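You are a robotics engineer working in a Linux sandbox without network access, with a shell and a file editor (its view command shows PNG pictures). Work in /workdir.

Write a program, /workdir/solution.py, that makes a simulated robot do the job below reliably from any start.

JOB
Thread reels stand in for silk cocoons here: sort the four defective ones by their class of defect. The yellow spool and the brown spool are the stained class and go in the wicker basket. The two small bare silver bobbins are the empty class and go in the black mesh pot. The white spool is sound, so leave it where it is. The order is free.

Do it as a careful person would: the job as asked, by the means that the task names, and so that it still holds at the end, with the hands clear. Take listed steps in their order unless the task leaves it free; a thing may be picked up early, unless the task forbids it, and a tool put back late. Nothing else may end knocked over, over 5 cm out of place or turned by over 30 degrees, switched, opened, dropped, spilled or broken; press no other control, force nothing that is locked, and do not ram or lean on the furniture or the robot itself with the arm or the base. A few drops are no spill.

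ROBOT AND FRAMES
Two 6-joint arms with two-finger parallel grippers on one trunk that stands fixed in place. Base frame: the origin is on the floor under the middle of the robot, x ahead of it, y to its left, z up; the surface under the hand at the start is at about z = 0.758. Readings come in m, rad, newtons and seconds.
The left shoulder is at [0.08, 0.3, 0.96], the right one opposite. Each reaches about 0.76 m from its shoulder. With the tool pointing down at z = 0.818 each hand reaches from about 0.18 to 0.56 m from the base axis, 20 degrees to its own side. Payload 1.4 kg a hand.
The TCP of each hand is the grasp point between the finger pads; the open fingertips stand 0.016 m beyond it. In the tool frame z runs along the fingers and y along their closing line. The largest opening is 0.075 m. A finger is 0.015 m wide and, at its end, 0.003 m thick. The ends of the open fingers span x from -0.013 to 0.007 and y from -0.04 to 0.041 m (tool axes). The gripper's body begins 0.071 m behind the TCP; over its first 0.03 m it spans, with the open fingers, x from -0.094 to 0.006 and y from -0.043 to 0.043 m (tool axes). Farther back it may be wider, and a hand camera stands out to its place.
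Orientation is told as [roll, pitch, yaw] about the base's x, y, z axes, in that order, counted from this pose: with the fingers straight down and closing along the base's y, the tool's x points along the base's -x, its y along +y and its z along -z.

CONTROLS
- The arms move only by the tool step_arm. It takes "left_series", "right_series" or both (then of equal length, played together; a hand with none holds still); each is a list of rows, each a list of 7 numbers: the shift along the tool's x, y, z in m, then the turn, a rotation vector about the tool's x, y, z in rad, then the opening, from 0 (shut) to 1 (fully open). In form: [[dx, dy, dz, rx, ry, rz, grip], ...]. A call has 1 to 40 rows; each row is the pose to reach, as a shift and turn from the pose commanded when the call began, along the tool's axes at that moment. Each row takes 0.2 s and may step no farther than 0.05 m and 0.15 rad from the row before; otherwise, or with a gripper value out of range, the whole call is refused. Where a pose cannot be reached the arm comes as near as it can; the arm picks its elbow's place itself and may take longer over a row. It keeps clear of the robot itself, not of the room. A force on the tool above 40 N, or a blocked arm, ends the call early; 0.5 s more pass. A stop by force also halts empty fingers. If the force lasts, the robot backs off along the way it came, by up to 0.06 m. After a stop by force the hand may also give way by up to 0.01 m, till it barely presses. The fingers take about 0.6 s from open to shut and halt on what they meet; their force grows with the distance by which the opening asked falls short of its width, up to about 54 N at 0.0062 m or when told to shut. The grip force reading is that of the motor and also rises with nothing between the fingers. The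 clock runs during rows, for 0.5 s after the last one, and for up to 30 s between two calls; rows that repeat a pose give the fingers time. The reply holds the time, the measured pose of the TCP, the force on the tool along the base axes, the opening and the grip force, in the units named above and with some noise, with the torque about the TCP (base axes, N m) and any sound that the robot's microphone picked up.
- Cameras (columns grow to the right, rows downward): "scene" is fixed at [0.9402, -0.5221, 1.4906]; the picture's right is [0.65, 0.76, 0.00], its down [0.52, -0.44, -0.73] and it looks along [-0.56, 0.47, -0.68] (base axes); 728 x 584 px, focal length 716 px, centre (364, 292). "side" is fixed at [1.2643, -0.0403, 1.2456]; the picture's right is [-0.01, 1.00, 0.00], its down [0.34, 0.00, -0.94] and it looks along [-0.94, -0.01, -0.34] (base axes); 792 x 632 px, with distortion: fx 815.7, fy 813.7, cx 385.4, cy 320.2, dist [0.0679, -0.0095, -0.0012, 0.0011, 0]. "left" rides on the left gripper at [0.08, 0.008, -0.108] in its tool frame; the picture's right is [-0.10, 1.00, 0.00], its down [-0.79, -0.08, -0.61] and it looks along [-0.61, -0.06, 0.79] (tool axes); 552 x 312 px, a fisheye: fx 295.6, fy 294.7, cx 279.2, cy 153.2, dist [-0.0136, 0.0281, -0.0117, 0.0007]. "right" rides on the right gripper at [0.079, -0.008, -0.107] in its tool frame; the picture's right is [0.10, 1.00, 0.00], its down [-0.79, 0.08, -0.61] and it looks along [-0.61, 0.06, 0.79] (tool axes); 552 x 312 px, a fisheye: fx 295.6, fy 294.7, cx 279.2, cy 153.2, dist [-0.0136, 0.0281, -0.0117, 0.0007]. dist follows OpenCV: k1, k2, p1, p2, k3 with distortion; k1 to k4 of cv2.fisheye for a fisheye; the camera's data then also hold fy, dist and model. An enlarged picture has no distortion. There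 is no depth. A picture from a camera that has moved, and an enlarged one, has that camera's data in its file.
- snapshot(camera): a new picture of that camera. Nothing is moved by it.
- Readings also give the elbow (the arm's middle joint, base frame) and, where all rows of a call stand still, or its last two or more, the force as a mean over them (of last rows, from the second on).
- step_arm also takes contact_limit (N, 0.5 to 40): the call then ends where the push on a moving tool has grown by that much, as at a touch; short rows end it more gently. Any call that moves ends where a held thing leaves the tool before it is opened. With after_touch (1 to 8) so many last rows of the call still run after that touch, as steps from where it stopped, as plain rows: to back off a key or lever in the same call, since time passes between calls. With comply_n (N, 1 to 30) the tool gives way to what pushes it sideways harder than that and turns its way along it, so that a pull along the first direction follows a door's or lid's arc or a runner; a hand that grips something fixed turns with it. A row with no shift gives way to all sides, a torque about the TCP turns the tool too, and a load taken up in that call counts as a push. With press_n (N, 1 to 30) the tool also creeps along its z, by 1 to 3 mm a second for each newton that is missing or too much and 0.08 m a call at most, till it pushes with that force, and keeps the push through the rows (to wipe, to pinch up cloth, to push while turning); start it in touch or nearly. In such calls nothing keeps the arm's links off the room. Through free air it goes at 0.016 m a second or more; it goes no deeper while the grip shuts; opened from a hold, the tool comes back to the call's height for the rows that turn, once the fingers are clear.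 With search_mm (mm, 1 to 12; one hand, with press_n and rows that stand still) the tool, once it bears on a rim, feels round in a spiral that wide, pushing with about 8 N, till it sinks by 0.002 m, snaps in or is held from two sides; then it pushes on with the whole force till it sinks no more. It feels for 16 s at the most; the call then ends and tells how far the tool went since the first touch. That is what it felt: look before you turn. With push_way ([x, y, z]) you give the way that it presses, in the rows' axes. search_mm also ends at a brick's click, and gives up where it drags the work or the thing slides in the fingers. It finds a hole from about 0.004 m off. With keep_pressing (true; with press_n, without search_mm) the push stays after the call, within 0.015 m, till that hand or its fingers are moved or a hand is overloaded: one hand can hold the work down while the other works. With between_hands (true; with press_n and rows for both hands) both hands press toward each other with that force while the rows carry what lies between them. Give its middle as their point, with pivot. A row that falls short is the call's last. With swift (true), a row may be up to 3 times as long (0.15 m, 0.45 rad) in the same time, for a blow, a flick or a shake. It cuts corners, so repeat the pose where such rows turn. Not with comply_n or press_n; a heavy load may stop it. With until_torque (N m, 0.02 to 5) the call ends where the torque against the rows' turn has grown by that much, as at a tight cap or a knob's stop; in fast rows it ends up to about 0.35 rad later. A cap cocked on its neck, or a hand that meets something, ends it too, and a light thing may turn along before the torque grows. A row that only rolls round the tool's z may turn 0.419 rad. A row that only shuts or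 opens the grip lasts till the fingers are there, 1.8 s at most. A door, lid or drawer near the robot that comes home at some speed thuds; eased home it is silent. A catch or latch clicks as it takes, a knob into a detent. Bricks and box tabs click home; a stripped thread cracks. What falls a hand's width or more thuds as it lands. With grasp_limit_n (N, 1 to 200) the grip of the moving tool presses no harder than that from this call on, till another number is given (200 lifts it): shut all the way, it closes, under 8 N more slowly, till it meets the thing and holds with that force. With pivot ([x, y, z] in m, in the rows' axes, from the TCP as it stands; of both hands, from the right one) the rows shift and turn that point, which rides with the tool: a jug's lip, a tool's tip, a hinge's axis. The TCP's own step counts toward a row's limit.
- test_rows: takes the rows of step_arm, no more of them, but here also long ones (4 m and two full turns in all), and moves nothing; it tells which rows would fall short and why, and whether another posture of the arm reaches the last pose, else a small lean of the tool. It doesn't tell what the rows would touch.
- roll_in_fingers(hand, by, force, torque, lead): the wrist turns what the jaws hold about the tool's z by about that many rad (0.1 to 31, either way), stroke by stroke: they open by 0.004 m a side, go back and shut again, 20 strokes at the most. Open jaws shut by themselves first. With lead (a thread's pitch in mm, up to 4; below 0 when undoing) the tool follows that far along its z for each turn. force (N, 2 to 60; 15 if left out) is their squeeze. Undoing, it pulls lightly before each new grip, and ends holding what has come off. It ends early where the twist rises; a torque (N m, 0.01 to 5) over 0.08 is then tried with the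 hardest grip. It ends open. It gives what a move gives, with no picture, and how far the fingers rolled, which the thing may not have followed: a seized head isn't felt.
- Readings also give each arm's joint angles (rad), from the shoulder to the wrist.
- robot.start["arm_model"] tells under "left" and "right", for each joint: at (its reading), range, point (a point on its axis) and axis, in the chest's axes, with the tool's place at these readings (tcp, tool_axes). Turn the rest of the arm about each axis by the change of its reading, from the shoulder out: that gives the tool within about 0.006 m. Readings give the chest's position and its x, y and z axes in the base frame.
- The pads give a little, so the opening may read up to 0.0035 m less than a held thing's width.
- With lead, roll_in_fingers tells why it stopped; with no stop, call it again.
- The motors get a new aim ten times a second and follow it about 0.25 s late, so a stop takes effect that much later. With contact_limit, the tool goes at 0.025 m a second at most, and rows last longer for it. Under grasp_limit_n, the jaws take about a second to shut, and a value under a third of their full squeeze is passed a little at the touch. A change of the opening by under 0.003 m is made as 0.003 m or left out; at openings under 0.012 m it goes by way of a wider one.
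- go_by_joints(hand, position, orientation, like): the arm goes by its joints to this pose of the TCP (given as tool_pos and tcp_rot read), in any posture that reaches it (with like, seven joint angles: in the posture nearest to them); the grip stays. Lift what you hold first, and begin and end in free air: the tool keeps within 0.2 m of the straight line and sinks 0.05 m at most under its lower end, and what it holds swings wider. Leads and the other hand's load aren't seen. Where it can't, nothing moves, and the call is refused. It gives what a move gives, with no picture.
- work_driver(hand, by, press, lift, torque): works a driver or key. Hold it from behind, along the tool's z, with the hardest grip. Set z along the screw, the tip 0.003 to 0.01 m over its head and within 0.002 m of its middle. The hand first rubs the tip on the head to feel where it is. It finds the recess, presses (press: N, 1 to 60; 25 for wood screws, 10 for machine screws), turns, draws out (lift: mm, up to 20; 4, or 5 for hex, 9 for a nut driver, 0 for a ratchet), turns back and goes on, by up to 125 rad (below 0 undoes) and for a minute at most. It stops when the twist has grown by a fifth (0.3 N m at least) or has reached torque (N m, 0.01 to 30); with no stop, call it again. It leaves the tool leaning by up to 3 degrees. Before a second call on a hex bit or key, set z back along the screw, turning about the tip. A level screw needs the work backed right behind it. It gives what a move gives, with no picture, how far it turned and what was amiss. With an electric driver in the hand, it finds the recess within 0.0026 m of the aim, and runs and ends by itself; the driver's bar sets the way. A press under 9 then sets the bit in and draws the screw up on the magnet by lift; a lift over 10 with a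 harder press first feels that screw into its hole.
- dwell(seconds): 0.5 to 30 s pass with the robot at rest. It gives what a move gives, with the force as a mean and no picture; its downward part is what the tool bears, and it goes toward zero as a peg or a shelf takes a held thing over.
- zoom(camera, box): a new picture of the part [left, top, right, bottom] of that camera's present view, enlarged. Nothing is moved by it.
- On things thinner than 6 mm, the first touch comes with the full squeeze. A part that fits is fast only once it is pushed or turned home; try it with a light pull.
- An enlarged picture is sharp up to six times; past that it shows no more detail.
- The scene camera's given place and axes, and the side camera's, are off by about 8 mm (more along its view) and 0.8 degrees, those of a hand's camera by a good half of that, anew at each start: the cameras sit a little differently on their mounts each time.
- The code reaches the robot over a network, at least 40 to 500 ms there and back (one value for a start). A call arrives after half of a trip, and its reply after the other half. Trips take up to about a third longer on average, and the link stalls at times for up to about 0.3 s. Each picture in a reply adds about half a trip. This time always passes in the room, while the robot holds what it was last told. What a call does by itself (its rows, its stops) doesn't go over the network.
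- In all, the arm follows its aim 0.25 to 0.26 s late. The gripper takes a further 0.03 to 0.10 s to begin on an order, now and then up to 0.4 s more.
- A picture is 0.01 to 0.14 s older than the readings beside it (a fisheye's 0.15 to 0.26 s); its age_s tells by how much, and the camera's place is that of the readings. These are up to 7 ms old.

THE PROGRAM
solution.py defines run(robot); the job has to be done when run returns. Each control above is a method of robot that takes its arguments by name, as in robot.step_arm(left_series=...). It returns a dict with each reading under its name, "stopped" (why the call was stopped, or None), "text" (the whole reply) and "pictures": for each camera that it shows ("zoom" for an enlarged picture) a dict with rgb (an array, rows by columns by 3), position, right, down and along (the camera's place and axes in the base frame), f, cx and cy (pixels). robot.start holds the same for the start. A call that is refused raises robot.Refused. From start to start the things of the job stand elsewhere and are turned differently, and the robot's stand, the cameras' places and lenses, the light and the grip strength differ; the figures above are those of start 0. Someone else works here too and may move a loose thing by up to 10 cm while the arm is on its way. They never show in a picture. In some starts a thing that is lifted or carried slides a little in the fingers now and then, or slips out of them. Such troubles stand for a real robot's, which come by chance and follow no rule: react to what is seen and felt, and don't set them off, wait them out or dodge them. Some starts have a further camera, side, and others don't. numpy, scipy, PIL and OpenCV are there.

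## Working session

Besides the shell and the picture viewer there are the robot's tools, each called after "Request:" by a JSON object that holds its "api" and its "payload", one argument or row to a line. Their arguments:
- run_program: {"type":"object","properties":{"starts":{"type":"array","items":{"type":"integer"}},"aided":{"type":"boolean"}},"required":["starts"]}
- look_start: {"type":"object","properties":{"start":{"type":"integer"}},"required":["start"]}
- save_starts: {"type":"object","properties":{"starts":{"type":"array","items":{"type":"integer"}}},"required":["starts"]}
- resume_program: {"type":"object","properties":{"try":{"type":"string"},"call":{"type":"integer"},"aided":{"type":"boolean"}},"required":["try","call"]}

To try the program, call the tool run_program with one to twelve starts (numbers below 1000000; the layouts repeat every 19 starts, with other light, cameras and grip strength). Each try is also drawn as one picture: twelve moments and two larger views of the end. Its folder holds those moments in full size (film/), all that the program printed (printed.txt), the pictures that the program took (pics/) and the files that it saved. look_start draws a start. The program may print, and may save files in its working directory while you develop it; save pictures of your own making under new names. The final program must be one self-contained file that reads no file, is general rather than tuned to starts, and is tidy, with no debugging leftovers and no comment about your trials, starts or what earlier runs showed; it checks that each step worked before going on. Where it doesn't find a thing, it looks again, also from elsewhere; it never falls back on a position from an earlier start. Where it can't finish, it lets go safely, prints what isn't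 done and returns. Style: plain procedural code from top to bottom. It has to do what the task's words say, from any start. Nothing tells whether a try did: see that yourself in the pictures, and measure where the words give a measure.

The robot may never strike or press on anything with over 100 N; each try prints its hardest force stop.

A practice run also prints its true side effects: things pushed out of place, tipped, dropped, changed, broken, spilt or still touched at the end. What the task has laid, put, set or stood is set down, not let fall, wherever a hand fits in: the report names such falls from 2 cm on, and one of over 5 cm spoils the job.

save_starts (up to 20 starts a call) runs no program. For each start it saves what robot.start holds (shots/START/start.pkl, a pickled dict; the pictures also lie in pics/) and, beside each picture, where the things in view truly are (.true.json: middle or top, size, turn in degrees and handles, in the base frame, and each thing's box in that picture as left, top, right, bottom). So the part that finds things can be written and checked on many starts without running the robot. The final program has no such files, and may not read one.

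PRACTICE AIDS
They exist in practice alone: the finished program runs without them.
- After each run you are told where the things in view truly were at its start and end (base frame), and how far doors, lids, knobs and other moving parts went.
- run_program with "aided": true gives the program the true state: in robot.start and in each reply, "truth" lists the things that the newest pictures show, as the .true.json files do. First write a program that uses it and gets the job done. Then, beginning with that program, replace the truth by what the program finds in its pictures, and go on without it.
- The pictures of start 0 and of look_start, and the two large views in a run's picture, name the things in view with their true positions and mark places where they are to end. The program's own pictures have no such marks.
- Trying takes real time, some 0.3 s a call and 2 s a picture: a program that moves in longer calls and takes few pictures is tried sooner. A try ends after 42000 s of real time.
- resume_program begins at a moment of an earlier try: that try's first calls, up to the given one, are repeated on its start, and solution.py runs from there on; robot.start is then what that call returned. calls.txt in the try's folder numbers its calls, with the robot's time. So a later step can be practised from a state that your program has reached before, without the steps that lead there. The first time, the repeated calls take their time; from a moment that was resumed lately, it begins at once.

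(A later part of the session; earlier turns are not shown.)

```bash
cd /workdir/dev; cat src/10_head.py src/20_camera.py src/30_find.py
```

```text
"""Sorts thread reels: the stained spools into the wicker basket, the empty bobbins into the mesh pot.

The fixed cameras give a rough map of the table. The camera on the hand then measures each reel and
the pot against the fingertips, so the arm's own errors drop out. A reel whose container is out of
the reach of the hand that can take it is stood on a free spot of the table for the other hand.
"""
import itertools
from types import SimpleNamespace

import cv2
import numpy as np
from scipy.optimize import minimize
from scipy.spatial.transform import Rotation

TABLE = 0.758
WOOD_TINT = (0.45, 0.39)
UP = np.array([0.0, 0.0, 1.0])

SPOOL = {"radius": 0.014, "height": 0.043, "flange": 0.0027, "core": 0.0127, "hole": 0.0034}
BOBBIN = {"radius": 0.010, "height": 0.012, "flange": 0.0008, "core": 0.004, "hole": 0.003}
SHAPES = {"stained spool": SPOOL, "white spool": SPOOL, "bobbin": BOBBIN}
STOCK = {"stained spool": 2, "white spool": 1, "bobbin": 2}
CONTAINER = {"stained spool": "basket", "bobbin": "pot"}
LEAST_STAIN = 0.21
WORK_AREA = ([0.56, -0.05], [0.28, 0.55])
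POT_RADIUS, POT_HEIGHT = 0.040, 0.098
BASKET_RIM, BASKET_FOOT = np.array([0.160, 0.110]), np.array([0.138, 0.088])
BASKET_HEIGHT, BASKET_FLOOR, BASKET_CORNER, BASKET_WALL = 0.100, 0.008, 0.035, 0.014

FINGERS_DOWN = np.diag([-1.0, 1.0, -1.0])
SIDE = {"left": 1, "right": -1}
FULL_OPENING = 0.075
GRIP_FORCE = 20
ROUNDS = 30
# The hand in its tool frame: the camera's place, the outline of a finger as the camera sees it, the
# finger's sections (z, farthest x, thickness) and the point where the wrist's last two axes cross.
HAND_CAMERA = np.array([0.080, 0.008, -0.108])
FINGER_OUTLINE = np.array([[-0.025, 0.0001, -0.005], [-0.0055, 0, 0.016], [0.0065, 0, 0.016],
                           [0.0065, 0.0026, 0.016], [0.007, 0.0078, -0.0122], [0.007, 0.0141, -0.028]])
FINGER_SECTIONS = [(0.016, -0.006, 0.003), (0.007, -0.014, 0.005), (-0.002, -0.022, 0.006),
                   (-0.012, -0.031, 0.008), (-0.021, -0.039, 0.012), (-0.030, -0.046, 0.015),
                   (-0.040, -0.061, 0.018), (-0.051, -0.094, 0.022), (-0.068, -0.094, 0.022)]
WRIST = np.array([-0.044, 0.0, -0.167])
UPPER_ARM, FOREARM, WRIST_LINK = 0.264, 0.252, 0.074


class Setback(Exception):
    """A step did not work out; the robot has to look again before it goes on."""


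# ---------------------------------------------------------------- cameras

def unit(v):
    return v / (np.linalg.norm(v, axis=-1, keepdims=True) + 1e-12)


def turn(rotvec):
    return Rotation.from_rotvec(rotvec).as_matrix()


def camera_axes(pic):
    u, _, vt = np.linalg.svd(np.array([pic["right"], pic["down"], pic["along"]]).T)
    return u @ vt


def project(pic, points):
    """Pixel (column, row) of base-frame points."""
    x, y, z = np.moveaxis((points - pic["position"]) @ pic["axes"], -1, 0)
    if pic.get("model") == "fisheye":
        k = pic["dist"]
        r = np.hypot(x, y) + 1e-12
        t = np.arctan2(r, z)
        t2 = np.minimum(t * t, 2.5)
        s = t * (1 + t2 * (k[0] + t2 * (k[1] + t2 * (k[2] + t2 * k[3])))) / r
    else:
        s = 1 / np.maximum(z, 1e-3)
        if "dist" in pic:
            r2 = np.minimum((x * x + y * y) * s * s, 1.0)
            s = s * (1 + r2 * (pic["dist"][0] + r2 * pic["dist"][1]))
    return np.stack([pic["f"] * x * s + pic["cx"], pic.get("fy", pic["f"]) * y * s + pic["cy"]], -1)


def in_picture(pic, pixels, border=0):
    size = np.array(pic["rgb"].shape[1::-1])
    return np.all((pixels >= border) & (pixels <= size - 1 - border), axis=-1)


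def sample(image, pixels):
    """Interpolated image values at an array of pixels."""
    flat = pixels.reshape(-1, 2).astype(np.float32)
    count = len(flat)
    grid = np.pad(flat, ((0, 1024 - count % 1024), (0, 0))).reshape(-1, 1024, 2)
    values = cv2.remap(image, grid, None, cv2.INTER_LINEAR, borderMode=cv2.BORDER_REPLICATE)
    return values.reshape(-1, *image.shape[2:])[:count].reshape(pixels.shape[:-1] + image.shape[2:])


def fit_outline(pic, outline, start, spread, reach):
    """Moves a model's outline onto the picture's edges.

    outline(params) gives points, their tangents and which of them are seen. spread is how far
    each parameter is expected to be off, reach how far (m) the first search for an edge goes.
    Returns the parameters and the share of the outline that lies on an edge.
    """
    image = cv2.GaussianBlur(np.sqrt(pic["rgb"].astype(np.float32)), (0, 0), 1.0)
    params, spread = np.array(start, float), np.array(spread, float)
    scale = pic["f"] / np.linalg.norm(outline(params)[0].mean(0) - pic["position"])
    for width in np.geomspace(max(reach * scale, 4.0), 3.0, 9):
        points, tangents, seen = outline(params)
        pixels = project(pic, points)
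        normals = unit(project(pic, points + 1e-4 * tangents) - pixels)[:, ::-1] * [1, -1]
        steps = np.arange(-np.ceil(width) - 1, np.ceil(width) + 1.5, 0.5)
        profile = sample(image, pixels[:, None] + steps[:, None] * normals[:, None])
        slope = np.linalg.norm(profile[:, 4:] - profile[:, :-4], axis=2)
        steps = steps[2:-2]
        best = np.argmax(slope * np.exp(-0.5 * (steps / width) ** 2), axis=1)
        near = np.abs(steps - steps[best, None]) <= 1.5
        shift = (slope ** 4 * near) @ steps / ((slope ** 4 * near).sum(1) + 1e-12)
        strength = slope[np.arange(len(best)), best]
        usable = seen & in_picture(pic, pixels, 2) & (strength > 0.5)
        edges = pixels + shift[:, None] * normals

        def misses(p):
            return np.sum((project(pic, outline(p)[0]) - edges) * normals, axis=1)

        for _ in range(3):
            miss = misses(params)
            slopes = np.array([(misses(params + 1e-3 * d) - miss) / 1e-3 for d in np.diag(spread)]).T
            noise = 0.3 * width
            weight = usable / (1 + (miss / noise) ** 2) ** 2 / noise ** 2 * 0.1
            params -= spread * np.linalg.solve((slopes.T * weight) @ slopes + np.eye(len(params)),
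                                               (slopes.T * weight) @ miss + (params - start) / spread)
    on_edge = usable & (np.abs(misses(params)) < max(1.0, 0.0004 * scale))
    return params, on_edge.sum() / max(seen.sum(), 1)


def edge_score(pic, points, tangents, seen, slack):
    """For many outlines at once: how much of each lies within about slack (m) of an edge."""
    gap = max(1.0, slack * pic["f"] / np.linalg.norm(points.reshape(-1, 3).mean(0) - pic["position"]))
    key = ("soft", round(gap))
    if key not in pic:
        pic[key] = cv2.GaussianBlur(np.sqrt(pic["rgb"].astype(np.float32)), (0, 0), 0.5 * round(gap))
    pixels = project(pic, points)
    normals = gap * unit(project(pic, points + 1e-4 * tangents) - pixels)[..., ::-1] * [1, -1]
    jump = np.linalg.norm(sample(pic[key], pixels + normals) - sample(pic[key], pixels - normals), axis=-1)
    return np.sum(np.tanh(jump / 2.5) * seen * in_picture(pic, pixels), axis=-1) / np.sum(seen, axis=-1)


def colours(pic, points):
    """Log brightness, log red over green and log green over blue where the points show."""
    if "logs" not in pic:
        r, g, b = np.moveaxis(np.log(cv2.GaussianBlur(pic["rgb"].astype(np.float32), (0, 0), 0.7) + 8), -1, 0)
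        pic["logs"] = np.dstack([(r + g + b) / 3, r - g - pic["cast"][0], g - b - pic["cast"][1]])
    return np.moveaxis(sample(pic["logs"], project(pic, points)), -1, 0)


def is_wood(pic, points):
    _, red, yellow = colours(pic, points)
    return (red > 0.3) & (red + yellow > 0.55) & (yellow < 1.3 * red)


def colour_cast(pic):
    """How far the table's wood is from its usual tint in this camera."""
    pic = dict(pic, axes=camera_axes(pic), cast=(0.0, 0.0))
    places = grid([0.55, 0.0], [0.2, 0.7], 0.005, TABLE)
    places = places[in_picture(pic, project(pic, places)) & is_wood(pic, places)]
    if len(places) < 200:
        return 0.0, 0.0
    return tuple(np.clip(np.median(colours(pic, places)[1:], axis=1) - WOOD_TINT, -0.08, 0.08).tolist())


def grid(centre, half, step, z):
    xs, ys = (np.arange(c - h, c + h + 1e-6, step) for c, h in zip(centre[:2], np.broadcast_to(half, 2)))
    return np.stack(np.meshgrid(xs, ys, z), -1).reshape(-1, 3)


def ring(count):
    a = np.linspace(0, 2 * np.pi, count, endpoint=False)
    return np.c_[np.cos(a), np.sin(a), 0 * a]


def peaks(places, scores, least, apart, most):
    """Indices of the best scores whose places are well apart."""
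    scores, found = scores.copy(), []
    while len(found) < most and len(scores) and scores.max() >= least:
        found.append(int(scores.argmax()))
        scores[np.linalg.norm(places - places[found[-1]], axis=1) < apart] = -np.inf
    return found


# ---------------------------------------------------------------- finding things in a picture

def reel_frame(centres, axis, eye):
    """The reel's axis toward the eye, and the directions across it toward the eye and sideways."""
    view = eye - centres
    axis = axis * np.where(view @ axis < 0, -1.0, 1.0)[..., None]
    side = unit(np.cross(axis, view))
    return axis[..., None, :], np.cross(side, axis)[..., None, :], side[..., None, :]


def beside_near_flange(shape, points, cap, axis, eye):
    """Which points of a reel its nearer flange does not hide."""
    part = np.sum((cap - points) * axis, -1) / np.maximum(np.sum((eye - points) * axis, -1), 1e-6)
    return np.linalg.norm(points + part[..., None] * (eye - points) - cap, axis=-1) > 1.12 * shape["radius"]


def reel_outline(shape, centres, axis, eye, count):
    """Rim and hole of the nearer flange, rim of the farther one, and the sides of the thread."""
    axis, front, side = reel_frame(centres, axis, eye)
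    centres = centres[..., None, :]
    cos, sin = ring(count)[:, :1], ring(count)[:, 1:2]
    out, around = cos * front + sin * side, cos * side - sin * front
    facing = np.sum(out * (eye - centres), -1) > shape["radius"]
    cap = centres + shape["height"] / 2 * axis
    along = centres + np.linspace(-0.42, 0.42, count // 4)[:, None] * shape["height"] * axis
    lean = np.minimum(shape["core"] / np.sum(front * (eye - centres), -1, keepdims=True), 1)
    flanks = [along + shape["core"] * (lean * front + s * np.sqrt(1 - lean ** 2) * side) for s in (-1, 1)]
    near = [cap + shape["radius"] * out - shape["flange"] * axis * facing[..., None],
            cap + shape["hole"] * out[..., ::3, :]]
    far = np.concatenate([2 * centres - cap + shape["radius"] * out] + flanks, -2)
    tangents = [around, around[..., ::3, :], around] + [np.broadcast_to(axis, along.shape)] * 2
    wound = np.full(along.shape[:-1], shape is SPOOL)
    opening = np.sum(axis * unit(eye - cap), -1)
    seen = [facing | (opening > 0), (opening > 0.25) & np.ones_like(facing[..., ::3]),
            beside_near_flange(shape, far, cap, axis, eye) & np.concatenate([facing, wound, wound], -1)]
    return np.concatenate(near + [far], -2), np.concatenate(tangents, -2), np.concatenate(seen, -1)


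def flange_score(pic, shape, centres, axis):
    """How much the nearer flange looks like an even, colourless disc with a dark hole."""
    axis, front, side = reel_frame(centres, axis, pic["position"])
    cap = centres[..., None, :] + shape["height"] / 2 * axis
    out = ring(8)[:, :1] * front + ring(8)[:, 1:2] * side
    light, red, yellow = colours(pic, cap + 0.66 * shape["radius"] * out)
    hole = colours(pic, cap)[0][..., 0]
    tint = np.mean(np.abs(red - 0.03) + 0.5 * np.abs(yellow - 0.05), -1)
    return np.clip((light.min(-1) - hole) / 0.25, 0, 1) * np.clip(1.4 - tint / 0.2 - 2 * light.std(-1), 0, 1)


def reel_stain(pic, shape, centre, axis):
    """How much redder, yellower and darker a reel's thread is than its flange; None for no reel's colours."""
    eye = pic["position"]
    toward, front, side = reel_frame(centre, axis, eye)
    cap = centre + shape["height"] / 2 * toward
    out = np.array([np.cos(a) * front[0] + np.sin(a) * side[0] for a in np.linspace(-0.6, 0.6, 5)])
    if toward[0] @ unit(eye - cap[0]) > 0.35:
        if flange_score(pic, shape, centre, axis) < 0.3:
            return None
        pale = colours(pic, cap + 0.66 * shape["radius"] * np.vstack([out, -out]))
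    else:
        pale = colours(pic, cap - shape["flange"] / 2 * toward + shape["radius"] * out)
    pale = np.median(pale, axis=1)
    if shape is BOBBIN:
        return 0.0 if abs(pale[1]) < 0.25 else None
    thread = centre + shape["core"] * out + np.linspace(-0.38, 0.3, 9)[:, None, None] * shape["height"] * toward
    thread = thread[beside_near_flange(shape, thread, cap, toward, eye) & in_picture(pic, project(pic, thread))]
    if pale[0] < np.log(70 if pic["on_hand"] else 100) or abs(pale[1]) > 0.2 or len(thread) < 3:
        return None
    light, red, yellow = np.median(colours(pic, thread), axis=1) - pale
    return red + 0.3 * yellow - 0.15 * light if red > -0.1 and yellow > -0.15 else None


def fit_reel(pic, shape, centre, axis):
    """The reel that the edges show near a rough pose, or None. A close-up also measures its distance."""
    eye = pic["position"]
    ray = unit(centre - eye)
    across = unit(np.cross(ray, [0.1, 0.2, 1.0]))
    moves = np.array([ray, across, np.cross(ray, across)])
    sideways = unit(np.cross(axis, ray + 0.01 * across))
    tips = np.array([sideways, np.cross(axis, sideways)])

    def pose(p):
        return centre + p[:3] @ moves, unit(axis + p[3:] @ tips)

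    lean = (0.06 if pic["on_hand"] else 0.01) if axis[2] > 0.99 else 0.12
    depth = 0.012 if pic["on_hand"] else 0.04 if pic["enlarged"] else 0.003
    params, support = fit_outline(pic, lambda p: reel_outline(shape, *pose(p), eye, 48), np.zeros(5),
                                  [depth, 0.003, 0.003, lean, lean], 0.0025)
    if support < 0.55 or abs(params[0]) > 0.03 + depth:
        return None
    centre, axis = pose(params)
    stain, kind = reel_stain(pic, shape, centre, axis), None
    if stain is not None:
        sound = stain < LEAST_STAIN and abs(axis[2]) > 0.7
        kind = "bobbin" if shape is BOBBIN else "white spool" if sound else "stained spool"
    return {"kind": kind, "stain": stain, "centre": centre, "axis": axis, "support": support, "eye": eye}


def find_standing(pic, shape, centre, half, floor):
    """Rough poses of the reels of one shape that stand in an area, best first."""
    places = grid(centre, half, 0.0015, floor + shape["height"] / 2)
    places = places[in_picture(pic, project(pic, places), 2)]
    rim = places + [0.66 * shape["radius"], 0, shape["height"] / 2]
    places = places[np.abs(colours(pic, rim)[1]) < 0.3]
    flange = flange_score(pic, shape, places, UP)
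    places, flange = places[flange > 0.25], flange[flange > 0.25]
    if not len(places):
        return []
    scores = flange * edge_score(pic, *reel_outline(shape, places, UP, pic["position"], 24), 0.0015)
    return [(places[i], UP) for i in peaks(places, scores, 0.2, 0.012, 8)]


def find_lying(pic, shape, centre, half, floor):
    """Rough poses of the reels of one shape that lie on their side in an area, best first."""
    places = grid(centre, half, 0.0015, floor + shape["radius"])
    places = places[in_picture(pic, project(pic, places), 2)]
    colours(pic, pic["position"])
    light, red, yellow = np.moveaxis(pic["logs"], -1, 0)
    size = int(0.0035 * pic["f"] / np.linalg.norm(np.r_[centre[:2], floor] - pic["position"])) + 2
    pale = (np.abs(red) < 0.22) & (np.abs(yellow) < 0.3) & (light - cv2.erode(light, np.ones((size, size))) > 0.2)
    pale = cv2.dilate(pale.astype(np.float32), np.ones((size, size)))
    found, axes, scores = [], [], []
    for axis in ring(24)[:12]:
        left = places
        for end, angle in itertools.product((-0.5, 0.5), (0.0, -0.8, 0.8)):
            _, front, side = reel_frame(left, axis, pic["position"])
            out = np.cos(angle) * front[:, 0] + np.sin(angle) * side[:, 0]
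            left = left[sample(pale, project(pic, left + end * shape["height"] * axis + shape["radius"] * out)) > 0.5]
        left = left[::len(left) // 4000 + 1]
        if len(left):
            found.append(left)
            axes += [axis] * len(left)
            scores.append(edge_score(pic, *reel_outline(shape, left, axis, pic["position"], 24), 0.0015))
    if not found:
        return []
    found = np.vstack(found)
    return [(found[i], axes[i]) for i in peaks(found, np.concatenate(scores), 0.35, 0.004, 10)]


def find_reels(pic, centre, half, floor=TABLE, finders=(find_standing,)):
    """The reels that a picture shows in an area, the clearest first."""
    reels = [fit_reel(pic, shape, *pose) for shape in (SPOOL, BOBBIN) for finder in finders
             for pose in finder(pic, shape, centre, half, floor)]
    kept = []
    for reel in sorted((r for r in reels if r and r["kind"]),
                       key=lambda r: -r["support"] - 0.15 * (r["kind"] != "bobbin")):
        if all(np.linalg.norm(np.cross(unit(reel["centre"] - pic["position"]), k["centre"] - pic["position"]))
               > 0.018 for k in kept):
            kept.append(reel)
    return kept
```

```bash
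cd /workdir/dev; cat src/35_containers.py src/40_plan.py src/50_move.py
```

```text
def rim_score(pic, feet):
    """How much the pot's rim shows as a dark band, for many places of the pot's foot."""
    rim = feet[:, None] + (POT_HEIGHT - 0.003) * UP + (POT_RADIUS - 0.0013) * ring(28)
    across = unit(np.cross(rim - pic["position"], np.cross(UP, ring(28))))
    half = 0.003 * np.abs(across[..., 2:]) + 0.0013 * np.linalg.norm(across[..., :2], axis=-1, keepdims=True)

    def paleness(offset):
        light, red, _ = colours(pic, rim + offset * across)
        return light + 1.5 * red

    band = np.maximum(paleness(half / 2), paleness(-half / 2))
    sides = [(paleness(side * (half + 0.0012)) + paleness(side * (half + 0.0028))) / 2 for side in (-1, 1)]
    ridge = np.mean(np.clip((sides - band) / 0.3, -0.3, 1), axis=0)
    return np.mean(ridge * in_picture(pic, project(pic, rim)), -1)


def foot_score(pic, feet):
    """How much there is a dark round foot under a dark wall, for many places of the pot's foot."""
    _, front, side = reel_frame(feet, UP, pic["position"])
    a = np.linspace(-1.6, 1.6, 9)[:, None]
    out = np.cos(a) * front + np.sin(a) * side
    inner = colours(pic, feet[:, None] + (POT_RADIUS - 0.004) * out + 0.004 * UP)
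    outer = colours(pic, feet[:, None] + (POT_RADIUS + 0.004) * out)
    wall = colours(pic, feet[:, None] + POT_RADIUS * out + 0.05 * UP)
    edge = np.mean(np.clip((outer[0] + outer[1] - inner[0] - inner[1]) / 0.6, -0.3, 1), -1)
    return edge * np.mean((inner[0] < np.log(100)) & (np.abs(inner[1]) < 0.25) & (wall[0] < np.log(130)), -1)


def find_pot(pic, centre, half):
    """The likeliest middle of the pot's foot in an area, and its score.

    A hand camera, which is too near to see the foot, goes by the rim alone and also measures its height.
    """
    def best(places):
        scores = np.concatenate([rim_score(pic, part) for part in np.array_split(places, len(places) // 5000 + 1)])
        if not pic["on_hand"]:
            scores = np.sqrt(np.maximum(scores, 0) * np.maximum(foot_score(pic, places), 0))
        return places[scores.argmax()], scores.max()

    heights = np.arange(-6, 7) * 0.0035 if pic["on_hand"] else np.zeros(1)
    places = grid(centre, half, 0.003, TABLE + heights)
    if not pic["on_hand"]:
        places = places[foot_score(pic, places) > 0.1]
    if not len(places):
        return None, 0.0
    rough = best(places)[0]
    return best(grid(rough, 0.004, 0.001, rough[2] + heights / 4))


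def basket_ring(pose, half, z):
    """Points round the basket's outside at one height; pose is x, y and the turn of its long side."""
    corners = np.repeat([[1, 1], [-1, 1], [-1, -1], [1, -1]], 5, axis=0) * (half - BASKET_CORNER)
    a = np.repeat(np.arange(4), 5) * np.pi / 2 + np.tile(np.linspace(0, np.pi / 2, 5), 4)
    flat = corners + BASKET_CORNER * np.c_[np.cos(a), np.sin(a)]
    return np.c_[flat, np.zeros(20)] @ turn(pose[2] * UP).T + [pose[0], pose[1], z]


def find_basket(pic):
    """x, y and turn of the basket whose silhouette best covers the picture's wicker, or None."""
    colours(pic, pic["position"])
    light, red, yellow = np.moveaxis(cv2.GaussianBlur(pic["logs"], (0, 0), 2.0), -1, 0)
    fine = pic["logs"][..., 0] - light
    grain = cv2.medianBlur(np.abs(fine), 5)
    wicker = (red > 0.08) & (red < 0.36) & (yellow > 0.12) & (yellow > 0.7 * red) & (grain > 0.03)
    grey = (np.abs(red) < 0.08) & (np.abs(yellow) < 0.12)
    votes = np.where(wicker, 0.6, np.where(grey, -0.05, -0.4)).astype(np.float32)
    votes = cv2.resize(votes, None, fx=0.5, fy=0.5, interpolation=cv2.INTER_AREA)

    def cover(pose):
        shell = np.vstack([basket_ring(pose, BASKET_RIM, TABLE + BASKET_HEIGHT - 0.005),
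                           basket_ring(pose, BASKET_FOOT, TABLE)])
        hull = cv2.convexHull(np.round((project(pic, shell) - 0.5) * 8).astype(np.int32))
        mask = cv2.fillConvexPoly(np.zeros(votes.shape, np.uint8), hull, 255, cv2.LINE_AA, 4)
        return float(np.sum(votes * mask)) / 255, np.count_nonzero(mask)

    places = grid([0.6, 0.0], [0.3, 0.7], 0.02, TABLE + 0.05)
    pixels = project(pic, places)
    middle = places[np.argmax(sample(cv2.blur(np.maximum(votes, 0), (71, 71), borderType=cv2.BORDER_CONSTANT), pixels / 2)
                              * in_picture(pic, pixels))]
    fits = [minimize(lambda p: -cover(p)[0], pose, method="Nelder-Mead",
                     options={"initial_simplex": pose + np.vstack([np.zeros(3), np.diag([0.03, 0.03, 0.3])]),
                              "xatol": 5e-4, "fatol": 2.0})
            for pose in (np.r_[middle[:2], a] for a in np.arange(4) * np.pi / 4)]
    pose = min(fits, key=lambda fit: fit.fun).x
    gain, area = cover(pose)
    trace("basket", pose, area, "%.2f" % (gain / max(area, 1)))
    return pose if area > 2000 and gain > 0.25 * area else None


# ---------------------------------------------------------------- planning on the map
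# A pose is a pair: the TCP's position and the tool's axes as the columns of a matrix.

def tool_axes(yaw, tilt):
    """The fingers close level and lean from straight down by tilt toward the compass direction yaw."""
    return turn(yaw * UP) @ turn([0, -tilt, 0]) @ FINGERS_DOWN


def other(hand):
    return "left" if hand == "right" else "right"


def angle_between(yaw, another):
    return abs((yaw - another + np.pi) % (2 * np.pi) - np.pi)


def bearing(job, hand, point):
    dx, dy = point[:2] - job.pivot[hand][:2]
    return np.arctan2(dy, dx)


def spare_reach(job, hand, position, axes):
    """How far the arm is from being stretched at a pose; below zero also where the wrist is at a limit."""
    position, axes = to_arm(job, hand, (position, axes))
    wrist = position + axes @ WRIST - job.pivot[hand]
    out = unit(wrist * [1, 1, 0])
    normal = np.cross(UP, out)
    link = unit(axes[:, 2] - (axes[:, 2] @ normal) * normal)
    span = wrist - WRIST_LINK * link - 0.02 * out
    length = np.linalg.norm(span)
    fold = np.arccos(np.clip((FOREARM ** 2 + length ** 2 - UPPER_ARM ** 2) / (2 * FOREARM * length), -1, 1))
    bend = np.arctan2(span[2], span @ out) - fold - np.arctan2(link[2], link @ out)
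    roll = np.arccos(np.clip(axes[:, 0] @ np.cross(normal, link), -1, 1))
    return min(UPPER_ARM + FOREARM - 0.012 - length, 0.3 * (1.70 - bend), 0.3 * (1.9 - roll), length - 0.17)


def raised(job, hand, pose, height):
    """The pose lifted to a height, and drawn toward the shoulder as far as the arm's reach demands."""
    position = np.r_[pose[0][:2], max(height, pose[0][2])]
    inward = unit((job.pivot[hand] - position) * [1, 1, 0])
    for _ in range(30):
        short = -spare_reach(job, hand, position, pose[1])
        if short <= 0:
            break
        position = position + inward * np.clip(short, 0.002, 0.01)
    return position, pose[1]


def hand_points(opening, held=None):
    """Points on the hand's surface and on what it holds, in the tool frame."""
    points = [[x, side * (opening / 2 + y), z]
              for z, far, thick in FINGER_SECTIONS for side in (-1, 1) for y in (0, thick)
              for x in np.linspace(far, 0.007, int((0.007 - far) / 0.013) + 2)]
    points += itertools.product(np.linspace(-0.094, 0.007, 5), np.linspace(-0.044, 0.044, 5), [-0.075])
    points += itertools.product(np.linspace(0.0, 0.07, 6), [0.0], [-0.116])
    points += [[0.088 + 0.017 * x, y, -0.122 + 0.017 * z] for x, z, _ in ring(8) for y in (-0.018, 0, 0.018)]
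    points = np.array(points)
    return points if held is None else np.vstack([points, reel_points(held)])


def reel_points(reel):
    shape, axis = SHAPES[reel["kind"]], reel["axis"]
    across = unit(np.cross(axis, [0.3, 0.9, 0.1]))
    rim = shape["radius"] * ring(12)[:, :2] @ [across, np.cross(axis, across)]
    return np.vstack([reel["centre"] + rim + end * shape["height"] * axis for end in (-0.5, 0, 0.5)])


def basket_depth(job, points):
    """How far points lie inside the basket's outer wall (negative outside), at their height."""
    local = np.abs((points - [*job.basket[:2], 0]) @ turn(job.basket[2] * UP))[..., :2]
    rise = np.clip((points[..., 2:] - TABLE) / BASKET_HEIGHT, 0, 1)
    q = local - BASKET_FOOT - rise * (BASKET_RIM - BASKET_FOOT) + BASKET_CORNER
    return BASKET_CORNER - np.linalg.norm(np.maximum(q, 0), axis=-1) - np.minimum(q.max(-1), 0)


def clearance(job, points, but=None):
    """Least distance of the points (..., n, 3) from the pot, the basket and the reels other than but.

    A reel that is already sorted needs only half the room.
    """
    height = points[..., 2] - TABLE
    gaps = [np.full(height.shape, 0.2)]
    if job.pot is not None:
        wall = np.abs(np.linalg.norm(points[..., :2] - job.pot[:2], axis=-1) - POT_RADIUS + 0.001)
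        gaps.append(np.hypot(wall, np.maximum(height - POT_HEIGHT, 0)) - 0.0015)
    if job.basket is not None:
        wall = np.abs(basket_depth(job, points) - BASKET_WALL / 2)
        gaps.append(np.hypot(wall, np.maximum(height - BASKET_HEIGHT + BASKET_WALL / 2, 0)) - BASKET_WALL / 2)
    for reel in job.reels:
        if reel is not but:
            shape, offset = SHAPES[reel["kind"]], points - reel["centre"]
            along = np.abs(offset @ reel["axis"])
            across = np.sqrt(np.maximum(np.sum(offset ** 2, -1) - along ** 2, 0))
            gap = np.hypot(np.maximum(across - shape["radius"], 0), np.maximum(along - shape["height"] / 2, 0))
            gaps.append(gap * (2 if reel["sorted"] else 1))
    return np.min(gaps, axis=0).min(-1)


def between(first, last, step, step_angle=0.13):
    """Poses in even steps along the straight way from first (left out) to last."""
    spin = Rotation.from_matrix(first[1].T @ last[1]).as_rotvec()
    count = int(max(np.linalg.norm(last[0] - first[0]) / step, np.linalg.norm(spin) / step_angle)) + 1
    return [(first[0] + t * (last[0] - first[0]), first[1] @ turn(t * spin)) for t in np.arange(1, count + 1) / count]


def swept(points, poses):
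    return np.vstack([position + points @ axes.T for position, axes in poses])


def way_clearance(job, points, first, last, but=None):
    return clearance(job, swept(points, [first] + between(first, last, 0.008, 0.08)), but)


def stands(reel):
    return abs(reel["axis"][2]) > 0.7


def view_clearance(job, pose, point, but):
    """How freely the camera of a hand at a pose sees a point."""
    return clearance(job, np.linspace(pose[0] + pose[1] @ (HAND_CAMERA * [1, 0, 1]), point, 50), but)


def bare_share(job, point, radius):
    """How much of the table within radius of a point shows bare wood."""
    return np.sum(np.linalg.norm(job.wood - point[:2], axis=1) < radius) * 0.005 ** 2 / (np.pi * radius ** 2)


def failures_at(job, reel):
    return [failure for failure in job.failures if distance(failure, reel) < 0.015]


def grasps(job, hand, reel):
    """The ways in which a hand can take a reel, cheapest first."""
    shape, centre = SHAPES[reel["kind"]], reel["centre"]
    out = bearing(job, hand, centre)
    if stands(reel):
        foot = centre[2] - shape["height"] / 2
        ways = [(out + a, 2 * shape["radius"]) for a in np.radians(np.arange(-90, 91, 15))]
    else:
        foot = centre[2] - shape["radius"]
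        along = np.arctan2(reel["axis"][1], reel["axis"][0])
        ways = [(along + k * np.pi / 2, shape["height"] if k % 2 else 2 * shape["radius"]) for k in range(4)]
    tips_up = 0.016 if shape is SPOOL and stands(reel) else 0.002
    top = reel_points(reel)[:, 2].max()
    found = []
    for (yaw, width), tilt in itertools.product(ways, np.radians(np.arange(5, 46, 5))):
        axes = tool_axes(yaw, tilt)
        position = centre - axes @ ([-0.002, 0, 0.002] if tips_up > 0.01 else [-0.001, 0, 0.009])
        position[2] = foot + tips_up - (axes @ [0.0065, 0, 0.016])[2]
        spare = spare_reach(job, hand, position + (top - foot) * UP, axes)
        if min(spare, spare_reach(job, hand, position, axes)) < 0.002:
            continue
        for room in (0.012, 0.007):
            opening = min(width + 2 * room, FULL_OPENING)
            points = hand_points(opening)
            gap = way_clearance(job, points, (position, axes), (position + 0.06 * UP, axes), reel)
            if gap < 0.004 or (position + points[-24:] @ axes.T)[:, 2].min() < TABLE + 0.015:
                continue
            cost = (0.03 / min(gap, 0.025) + 0.8 * angle_between(yaw, out) + 2 * abs(tilt - 0.26)
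                    + 60 * (0.012 - room) + 40 * max(0.02 - spare, 0) + 0.3 * (width > 0.04)
                    + 3 * (view_clearance(job, (position, axes), centre, reel) < 0.008)
                    + 4 * sum(f["hand"] == hand and angle_between(f["yaw"], yaw) < 0.4 for f in failures_at(job, reel)))
            if tips_up < 0.01:
                cost += sum(1 - min(bare_share(job, centre + side * opening / 2 * axes[:, 1], 0.008), 1)
                            for side in (-1, 1))
            found.append({"hand": hand, "pose": (position, axes), "yaw": yaw, "tilt": tilt, "width": width,
                          "opening": opening, "rise": top - foot - tips_up, "cost": cost,
                          "held": dict(reel, centre=(centre - position) @ axes, axis=reel["axis"] @ axes)})
    return sorted(found, key=lambda grasp: grasp["cost"])


def resting_pose(held, place, axes):
    """The pose at which the held reel is over a place and its lowest point is at that place's height."""
    position = place - axes @ held["centre"]
    position[2] = place[2] - (reel_points(held) @ axes.T)[:, 2].min()
    return position, axes


def best_set_down(job, grasp, places, costs, but):
    """The cheapest pose for setting the held reel down at one of the places, leaning as it was taken."""
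    def risk(gap):
        return (0.05 / np.clip(gap, 0.001, 0.04)) ** 2

    if not len(places):
        return None
    hand, held = grasp["hand"], grasp["held"]
    points = hand_points(min(grasp["width"] + 0.016, FULL_OPENING), held)
    out = bearing(job, hand, places.mean(0))
    options = []
    for twist in np.radians(np.arange(-75, 76, 15)):
        axes = tool_axes(out + twist, grasp["tilt"])
        positions = places + resting_pose(held, np.zeros(3), axes)[0]
        gaps = clearance(job, positions[:, None] + points @ axes.T, but)
        options += [(cost + 0.5 * abs(twist), gap, place, out + twist, (position, axes))
                    for cost, gap, place, position in zip(costs, gaps, places, positions) if gap > 0.006]
    best = None
    for cost, gap, place, yaw, pose in sorted(options, key=lambda option: option[0] + risk(option[1])):
        if best and cost + risk(gap) >= best["cost"]:
            break
        spare = min(spare_reach(job, hand, *pose), spare_reach(job, hand, pose[0] + 0.03 * UP, pose[1]))
        if spare > 0.002:
            gap = way_clearance(job, points, pose, raised(job, hand, pose, pose[0][2] + 0.115), but)
            cost += risk(gap) + 30 * max(0.02 - spare, 0)
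            if gap > 0.006 and (best is None or cost < best["cost"]):
                best = {"pose": pose, "place": place, "yaw": yaw, "cost": cost, "gap": gap}
    return best


def basket_set_down(job, grasp, but=None):
    places = grid(job.basket, 0.13, 0.015, TABLE + BASKET_FLOOR)
    near = np.linalg.norm(places - job.pivot[grasp["hand"]], axis=1)
    places = places[(basket_depth(job, places) > 0.045) & (near < 0.7)]
    return best_set_down(job, grasp, places, np.zeros(len(places)), but)


def table_set_down(job, grasp, taker, but=None):
    """A set-down on bare table, well off its edge, from where the hand taker can take the reel on."""
    places = grid([0.5, 0.0], [0.2, 0.3], 0.015, TABLE)
    far = np.linalg.norm((places - job.pivot[taker])[:, :2], axis=1)
    near = np.linalg.norm((places - job.pivot[grasp["hand"]])[:, :2], axis=1)
    edge = np.array([cv2.pointPolygonTest(job.table_outline, tuple(p[:2] * 1000), True) / 1000 for p in places])
    bare = np.array([bare_share(job, place, 0.03) for place in places])
    costs = (25 * np.maximum(far - 0.50, 0) + 40 * np.maximum(0.08 - edge, 0) + 2 * np.maximum(0.9 - bare, 0)
             + 0.06 / np.clip(clearance(job, places[:, None] + [0.02 * UP, 0.1 * UP], but), 1e-3, 0.09))
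    usable = (edge > 0.03) & (far < 0.62) & (near < 0.64)
    if job.basket is not None:
        usable &= basket_depth(job, places) < 0
    if job.pot is not None:
        usable &= np.linalg.norm(places - job.pot, axis=1) > POT_RADIUS
    return best_set_down(job, grasp, places[usable], costs[usable], but)


def pot_release(job, grasp, twists, tilts, but=None):
    """The lowest pose at which the held bobbin is inside the pot's rim and the hand is clear of it."""
    hand, held = grasp["hand"], grasp["held"]
    points = hand_points(grasp["width"] + 0.008, held)
    out = bearing(job, hand, job.pot)
    forward = np.array([np.cos(out), np.sin(out), 0])
    heights = POT_HEIGHT + np.arange(0.03, -0.06, -0.003)
    best = None
    for twist, tilt, ahead in itertools.product(twists, tilts, (0.0, 0.006, -0.006, -0.012)):
        axes = tool_axes(out + twist, tilt)
        positions = job.pot + ahead * forward + heights[:, None] * UP - axes @ held["centre"]
        if min(spare_reach(job, hand, positions[i], axes) for i in (0, 12)) < 0.002:
            continue
        shell = positions[:, None] + points @ axes.T
        clear = ((clearance(job, shell, but) > 0.007) & (clearance(job, shell[:, -60:-36], but) > 0.015)
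                 & (shell[..., 2].min(-1) > TABLE + 0.02))
        lowest = np.argmin(np.r_[clear, False]) - 1
        cost = 30 * heights[lowest] + 0.5 * abs(twist) + 0.3 * tilt + 25 * abs(ahead)
        if lowest >= 0 and (best is None or cost < best["cost"]):
            best = {"pose": (positions[lowest], axes), "twist": twist, "yaw": out + twist, "tilt": tilt, "cost": cost}
    return best


def best_end(job, grasp, but=None):
    """Where a grasped reel is best taken: into its container or, at a price, toward the other hand."""
    hand, container = grasp["hand"], job.pot if grasp["held"]["kind"] == "bobbin" else job.basket
    if container is None:
        return None
    if container is job.pot:
        end = pot_release(job, grasp, np.radians([0, -20, 20, -40, 40]), np.radians(np.arange(15, 81, 5)), but)
    else:
        end = basket_set_down(job, grasp, but)
    passed_on = any(np.linalg.norm((place - grasp["pose"][0])[:2]) < 0.04 for place in job.relays)
    relay_helps = container[1] * SIDE[hand] < 0 and not passed_on
    if end is None or relay_helps and end["cost"] > 7:
        relay = table_set_down(job, grasp, other(hand), but)
        if relay:
            relay["cost"] += 6 if relay_helps else 200
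            end = relay if end is None or relay["cost"] < end["cost"] else end
    return end


def best_grasp(job, reel, ways):
    """Of the ways to take a reel, the one that with its way on costs least; None if none leads on."""
    best, least, tried = None, np.inf, set()
    for grasp in sorted(ways, key=lambda grasp: grasp["cost"]):
        sort = grasp["hand"], grasp["width"], reel["kind"] == "bobbin" or grasp["tilt"]
        if sort not in tried and grasp["cost"] + 1.5 < least:
            tried.add(sort)
            end = best_end(job, grasp, reel)
            if end and grasp["cost"] + end["cost"] < least:
                best, least = grasp, grasp["cost"] + end["cost"]
    trace("plan", reel["kind"], reel["centre"].round(3), best and (best["hand"], round(np.degrees(best["tilt"])), round(np.degrees(best["yaw"] - bearing(job, best["hand"], reel["centre"]))), best["opening"], round(best["cost"], 1), round(least, 1)))
    return best


def next_move(job):
    """The unsorted reel that stands most freely and has been tried least, and its grasp."""
    options = [(reel, grasps(job, "left", reel) + grasps(job, "right", reel))
               for reel in job.reels if reel["kind"] in CONTAINER and not reel["sorted"]]
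    options.sort(key=lambda option: min((grasp["cost"] for grasp in option[1]), default=np.inf)
                 + max(job.tries[option[0]["kind"]] / STOCK[option[0]["kind"]] - 2, 0))
    for reel, ways in options:
        grasp = best_grasp(job, reel, ways)
        if grasp:
            return reel, grasp
    return None, None


# ---------------------------------------------------------------- moving the arms
# An arm's readings differ from the map by a shift and a lean, which its camera measures as it works.

def to_arm(job, hand, pose):
    return pose[0] + job.shift[hand], job.lean[hand] @ pose[1]


def read_pose(job, hand):
    axes = Rotation.from_euler("xyz", job.readings[hand + "_tcp_rot"]).as_matrix() @ FINGERS_DOWN
    return np.array(job.readings[hand + "_tool_pos"]), axes


def map_pose(job, hand):
    position, axes = read_pose(job, hand)
    return position - job.shift[hand], job.lean[hand].T @ axes


def width(job, hand):
    return job.readings[hand + "_grip_width"]


def step(job, hand, moves, **options):
    """Plays shifts and turns on one arm with its present grip."""
    rows = [[float(v) for v in (*move, job.opening[hand] / FULL_OPENING)] for move in moves]
    job.readings = job.robot.step_arm(**{hand + "_series": rows}, **options)
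    trace("step", hand, "%.1f" % job.readings["t"], map_pose(job, hand)[0].round(4), "F", job.readings[hand + "_force"], "w", width(job, hand), job.readings["stopped"] or "", list(options) or "")
    if job.readings["stopped"]:
        raise Setback(job.readings["stopped"])


def play(job, hand, poses, stride=0.025):
    """Moves straight through poses on the map."""
    way = [read_pose(job, hand)]
    for pose in poses:
        way += between(way[-1], to_arm(job, hand, pose), stride)
    for first in range(0, len(way) - 1, 38):
        origin, axes = way[first]
        moves = [[*((p - origin) @ axes), *Rotation.from_matrix(axes.T @ r).as_rotvec()]
                 for p, r in way[first + 1:first + 39]]
        step(job, hand, moves + moves[-1:])


def settle(job, hand, pose, within, stride=0.012):
    """Repeats a move until the soft joints have brought the tool there; returns whether it came near."""
    for tries in range(6):
        position, axes = map_pose(job, hand)
        miss = np.abs(position - pose[0])
        if np.all(miss < within) and np.trace(axes.T @ pose[1]) > 1 + 2 * np.cos(0.04):
            return True
        if tries == 5 or tries >= 3 and miss.max() > 0.012:
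            trace("unsettled", (miss * 1e3).round(1))
            return miss.max() < 0.008
        play(job, hand, [pose], stride)


def lower(job, hand, pose, within):
    if not settle(job, hand, pose, within):
        raise Setback("something is in the hand's way")


def set_grip(job, hand, opening, **options):
    job.opening[hand] = min(opening, FULL_OPENING)
    step(job, hand, np.zeros((2, 6)), **options)


def travel(job, hand, goal, margin=0.025, least=0.0):
    """Goes up, across and down to a pose, as low as clears everything and at the least height given."""
    start = map_pose(job, hand)
    held = job.grasp["held"] if job.grasp and job.grasp["hand"] == hand else None
    points = hand_points(max(width(job, hand), job.opening[hand]), held)
    best = None
    for height in np.arange(max(min(start[0][2], goal[0][2]), least), TABLE + 0.28, 0.012):
        rise, over = raised(job, hand, start, height), raised(job, hand, goal, height)
        across = swept(points, [rise] + between(rise, over, 0.012))
        gap = min(clearance(job, across), across[:, 2].min() - TABLE)
        if best is None or gap > best[0]:
            best = gap, rise, over
        if gap >= margin:
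            break
    if best:
        settle(job, hand, best[1], 0.008, 0.02)
    play(job, hand, [best[2], goal] if best else [goal])


def park(job, hand):
    """Swings an arm out to its side, where it hides nothing and leaves room for the other."""
    yaw = SIDE[hand] * np.radians(55)
    position = job.pivot[hand] + [0.31 * np.cos(yaw), 0.31 * np.sin(yaw), -0.03]
    if np.linalg.norm(read_pose(job, hand)[0] - position) > 0.04:
        travel(job, hand, (position - job.shift[hand], tool_axes(yaw, 0.0)), 0.04, TABLE + 0.165)
```

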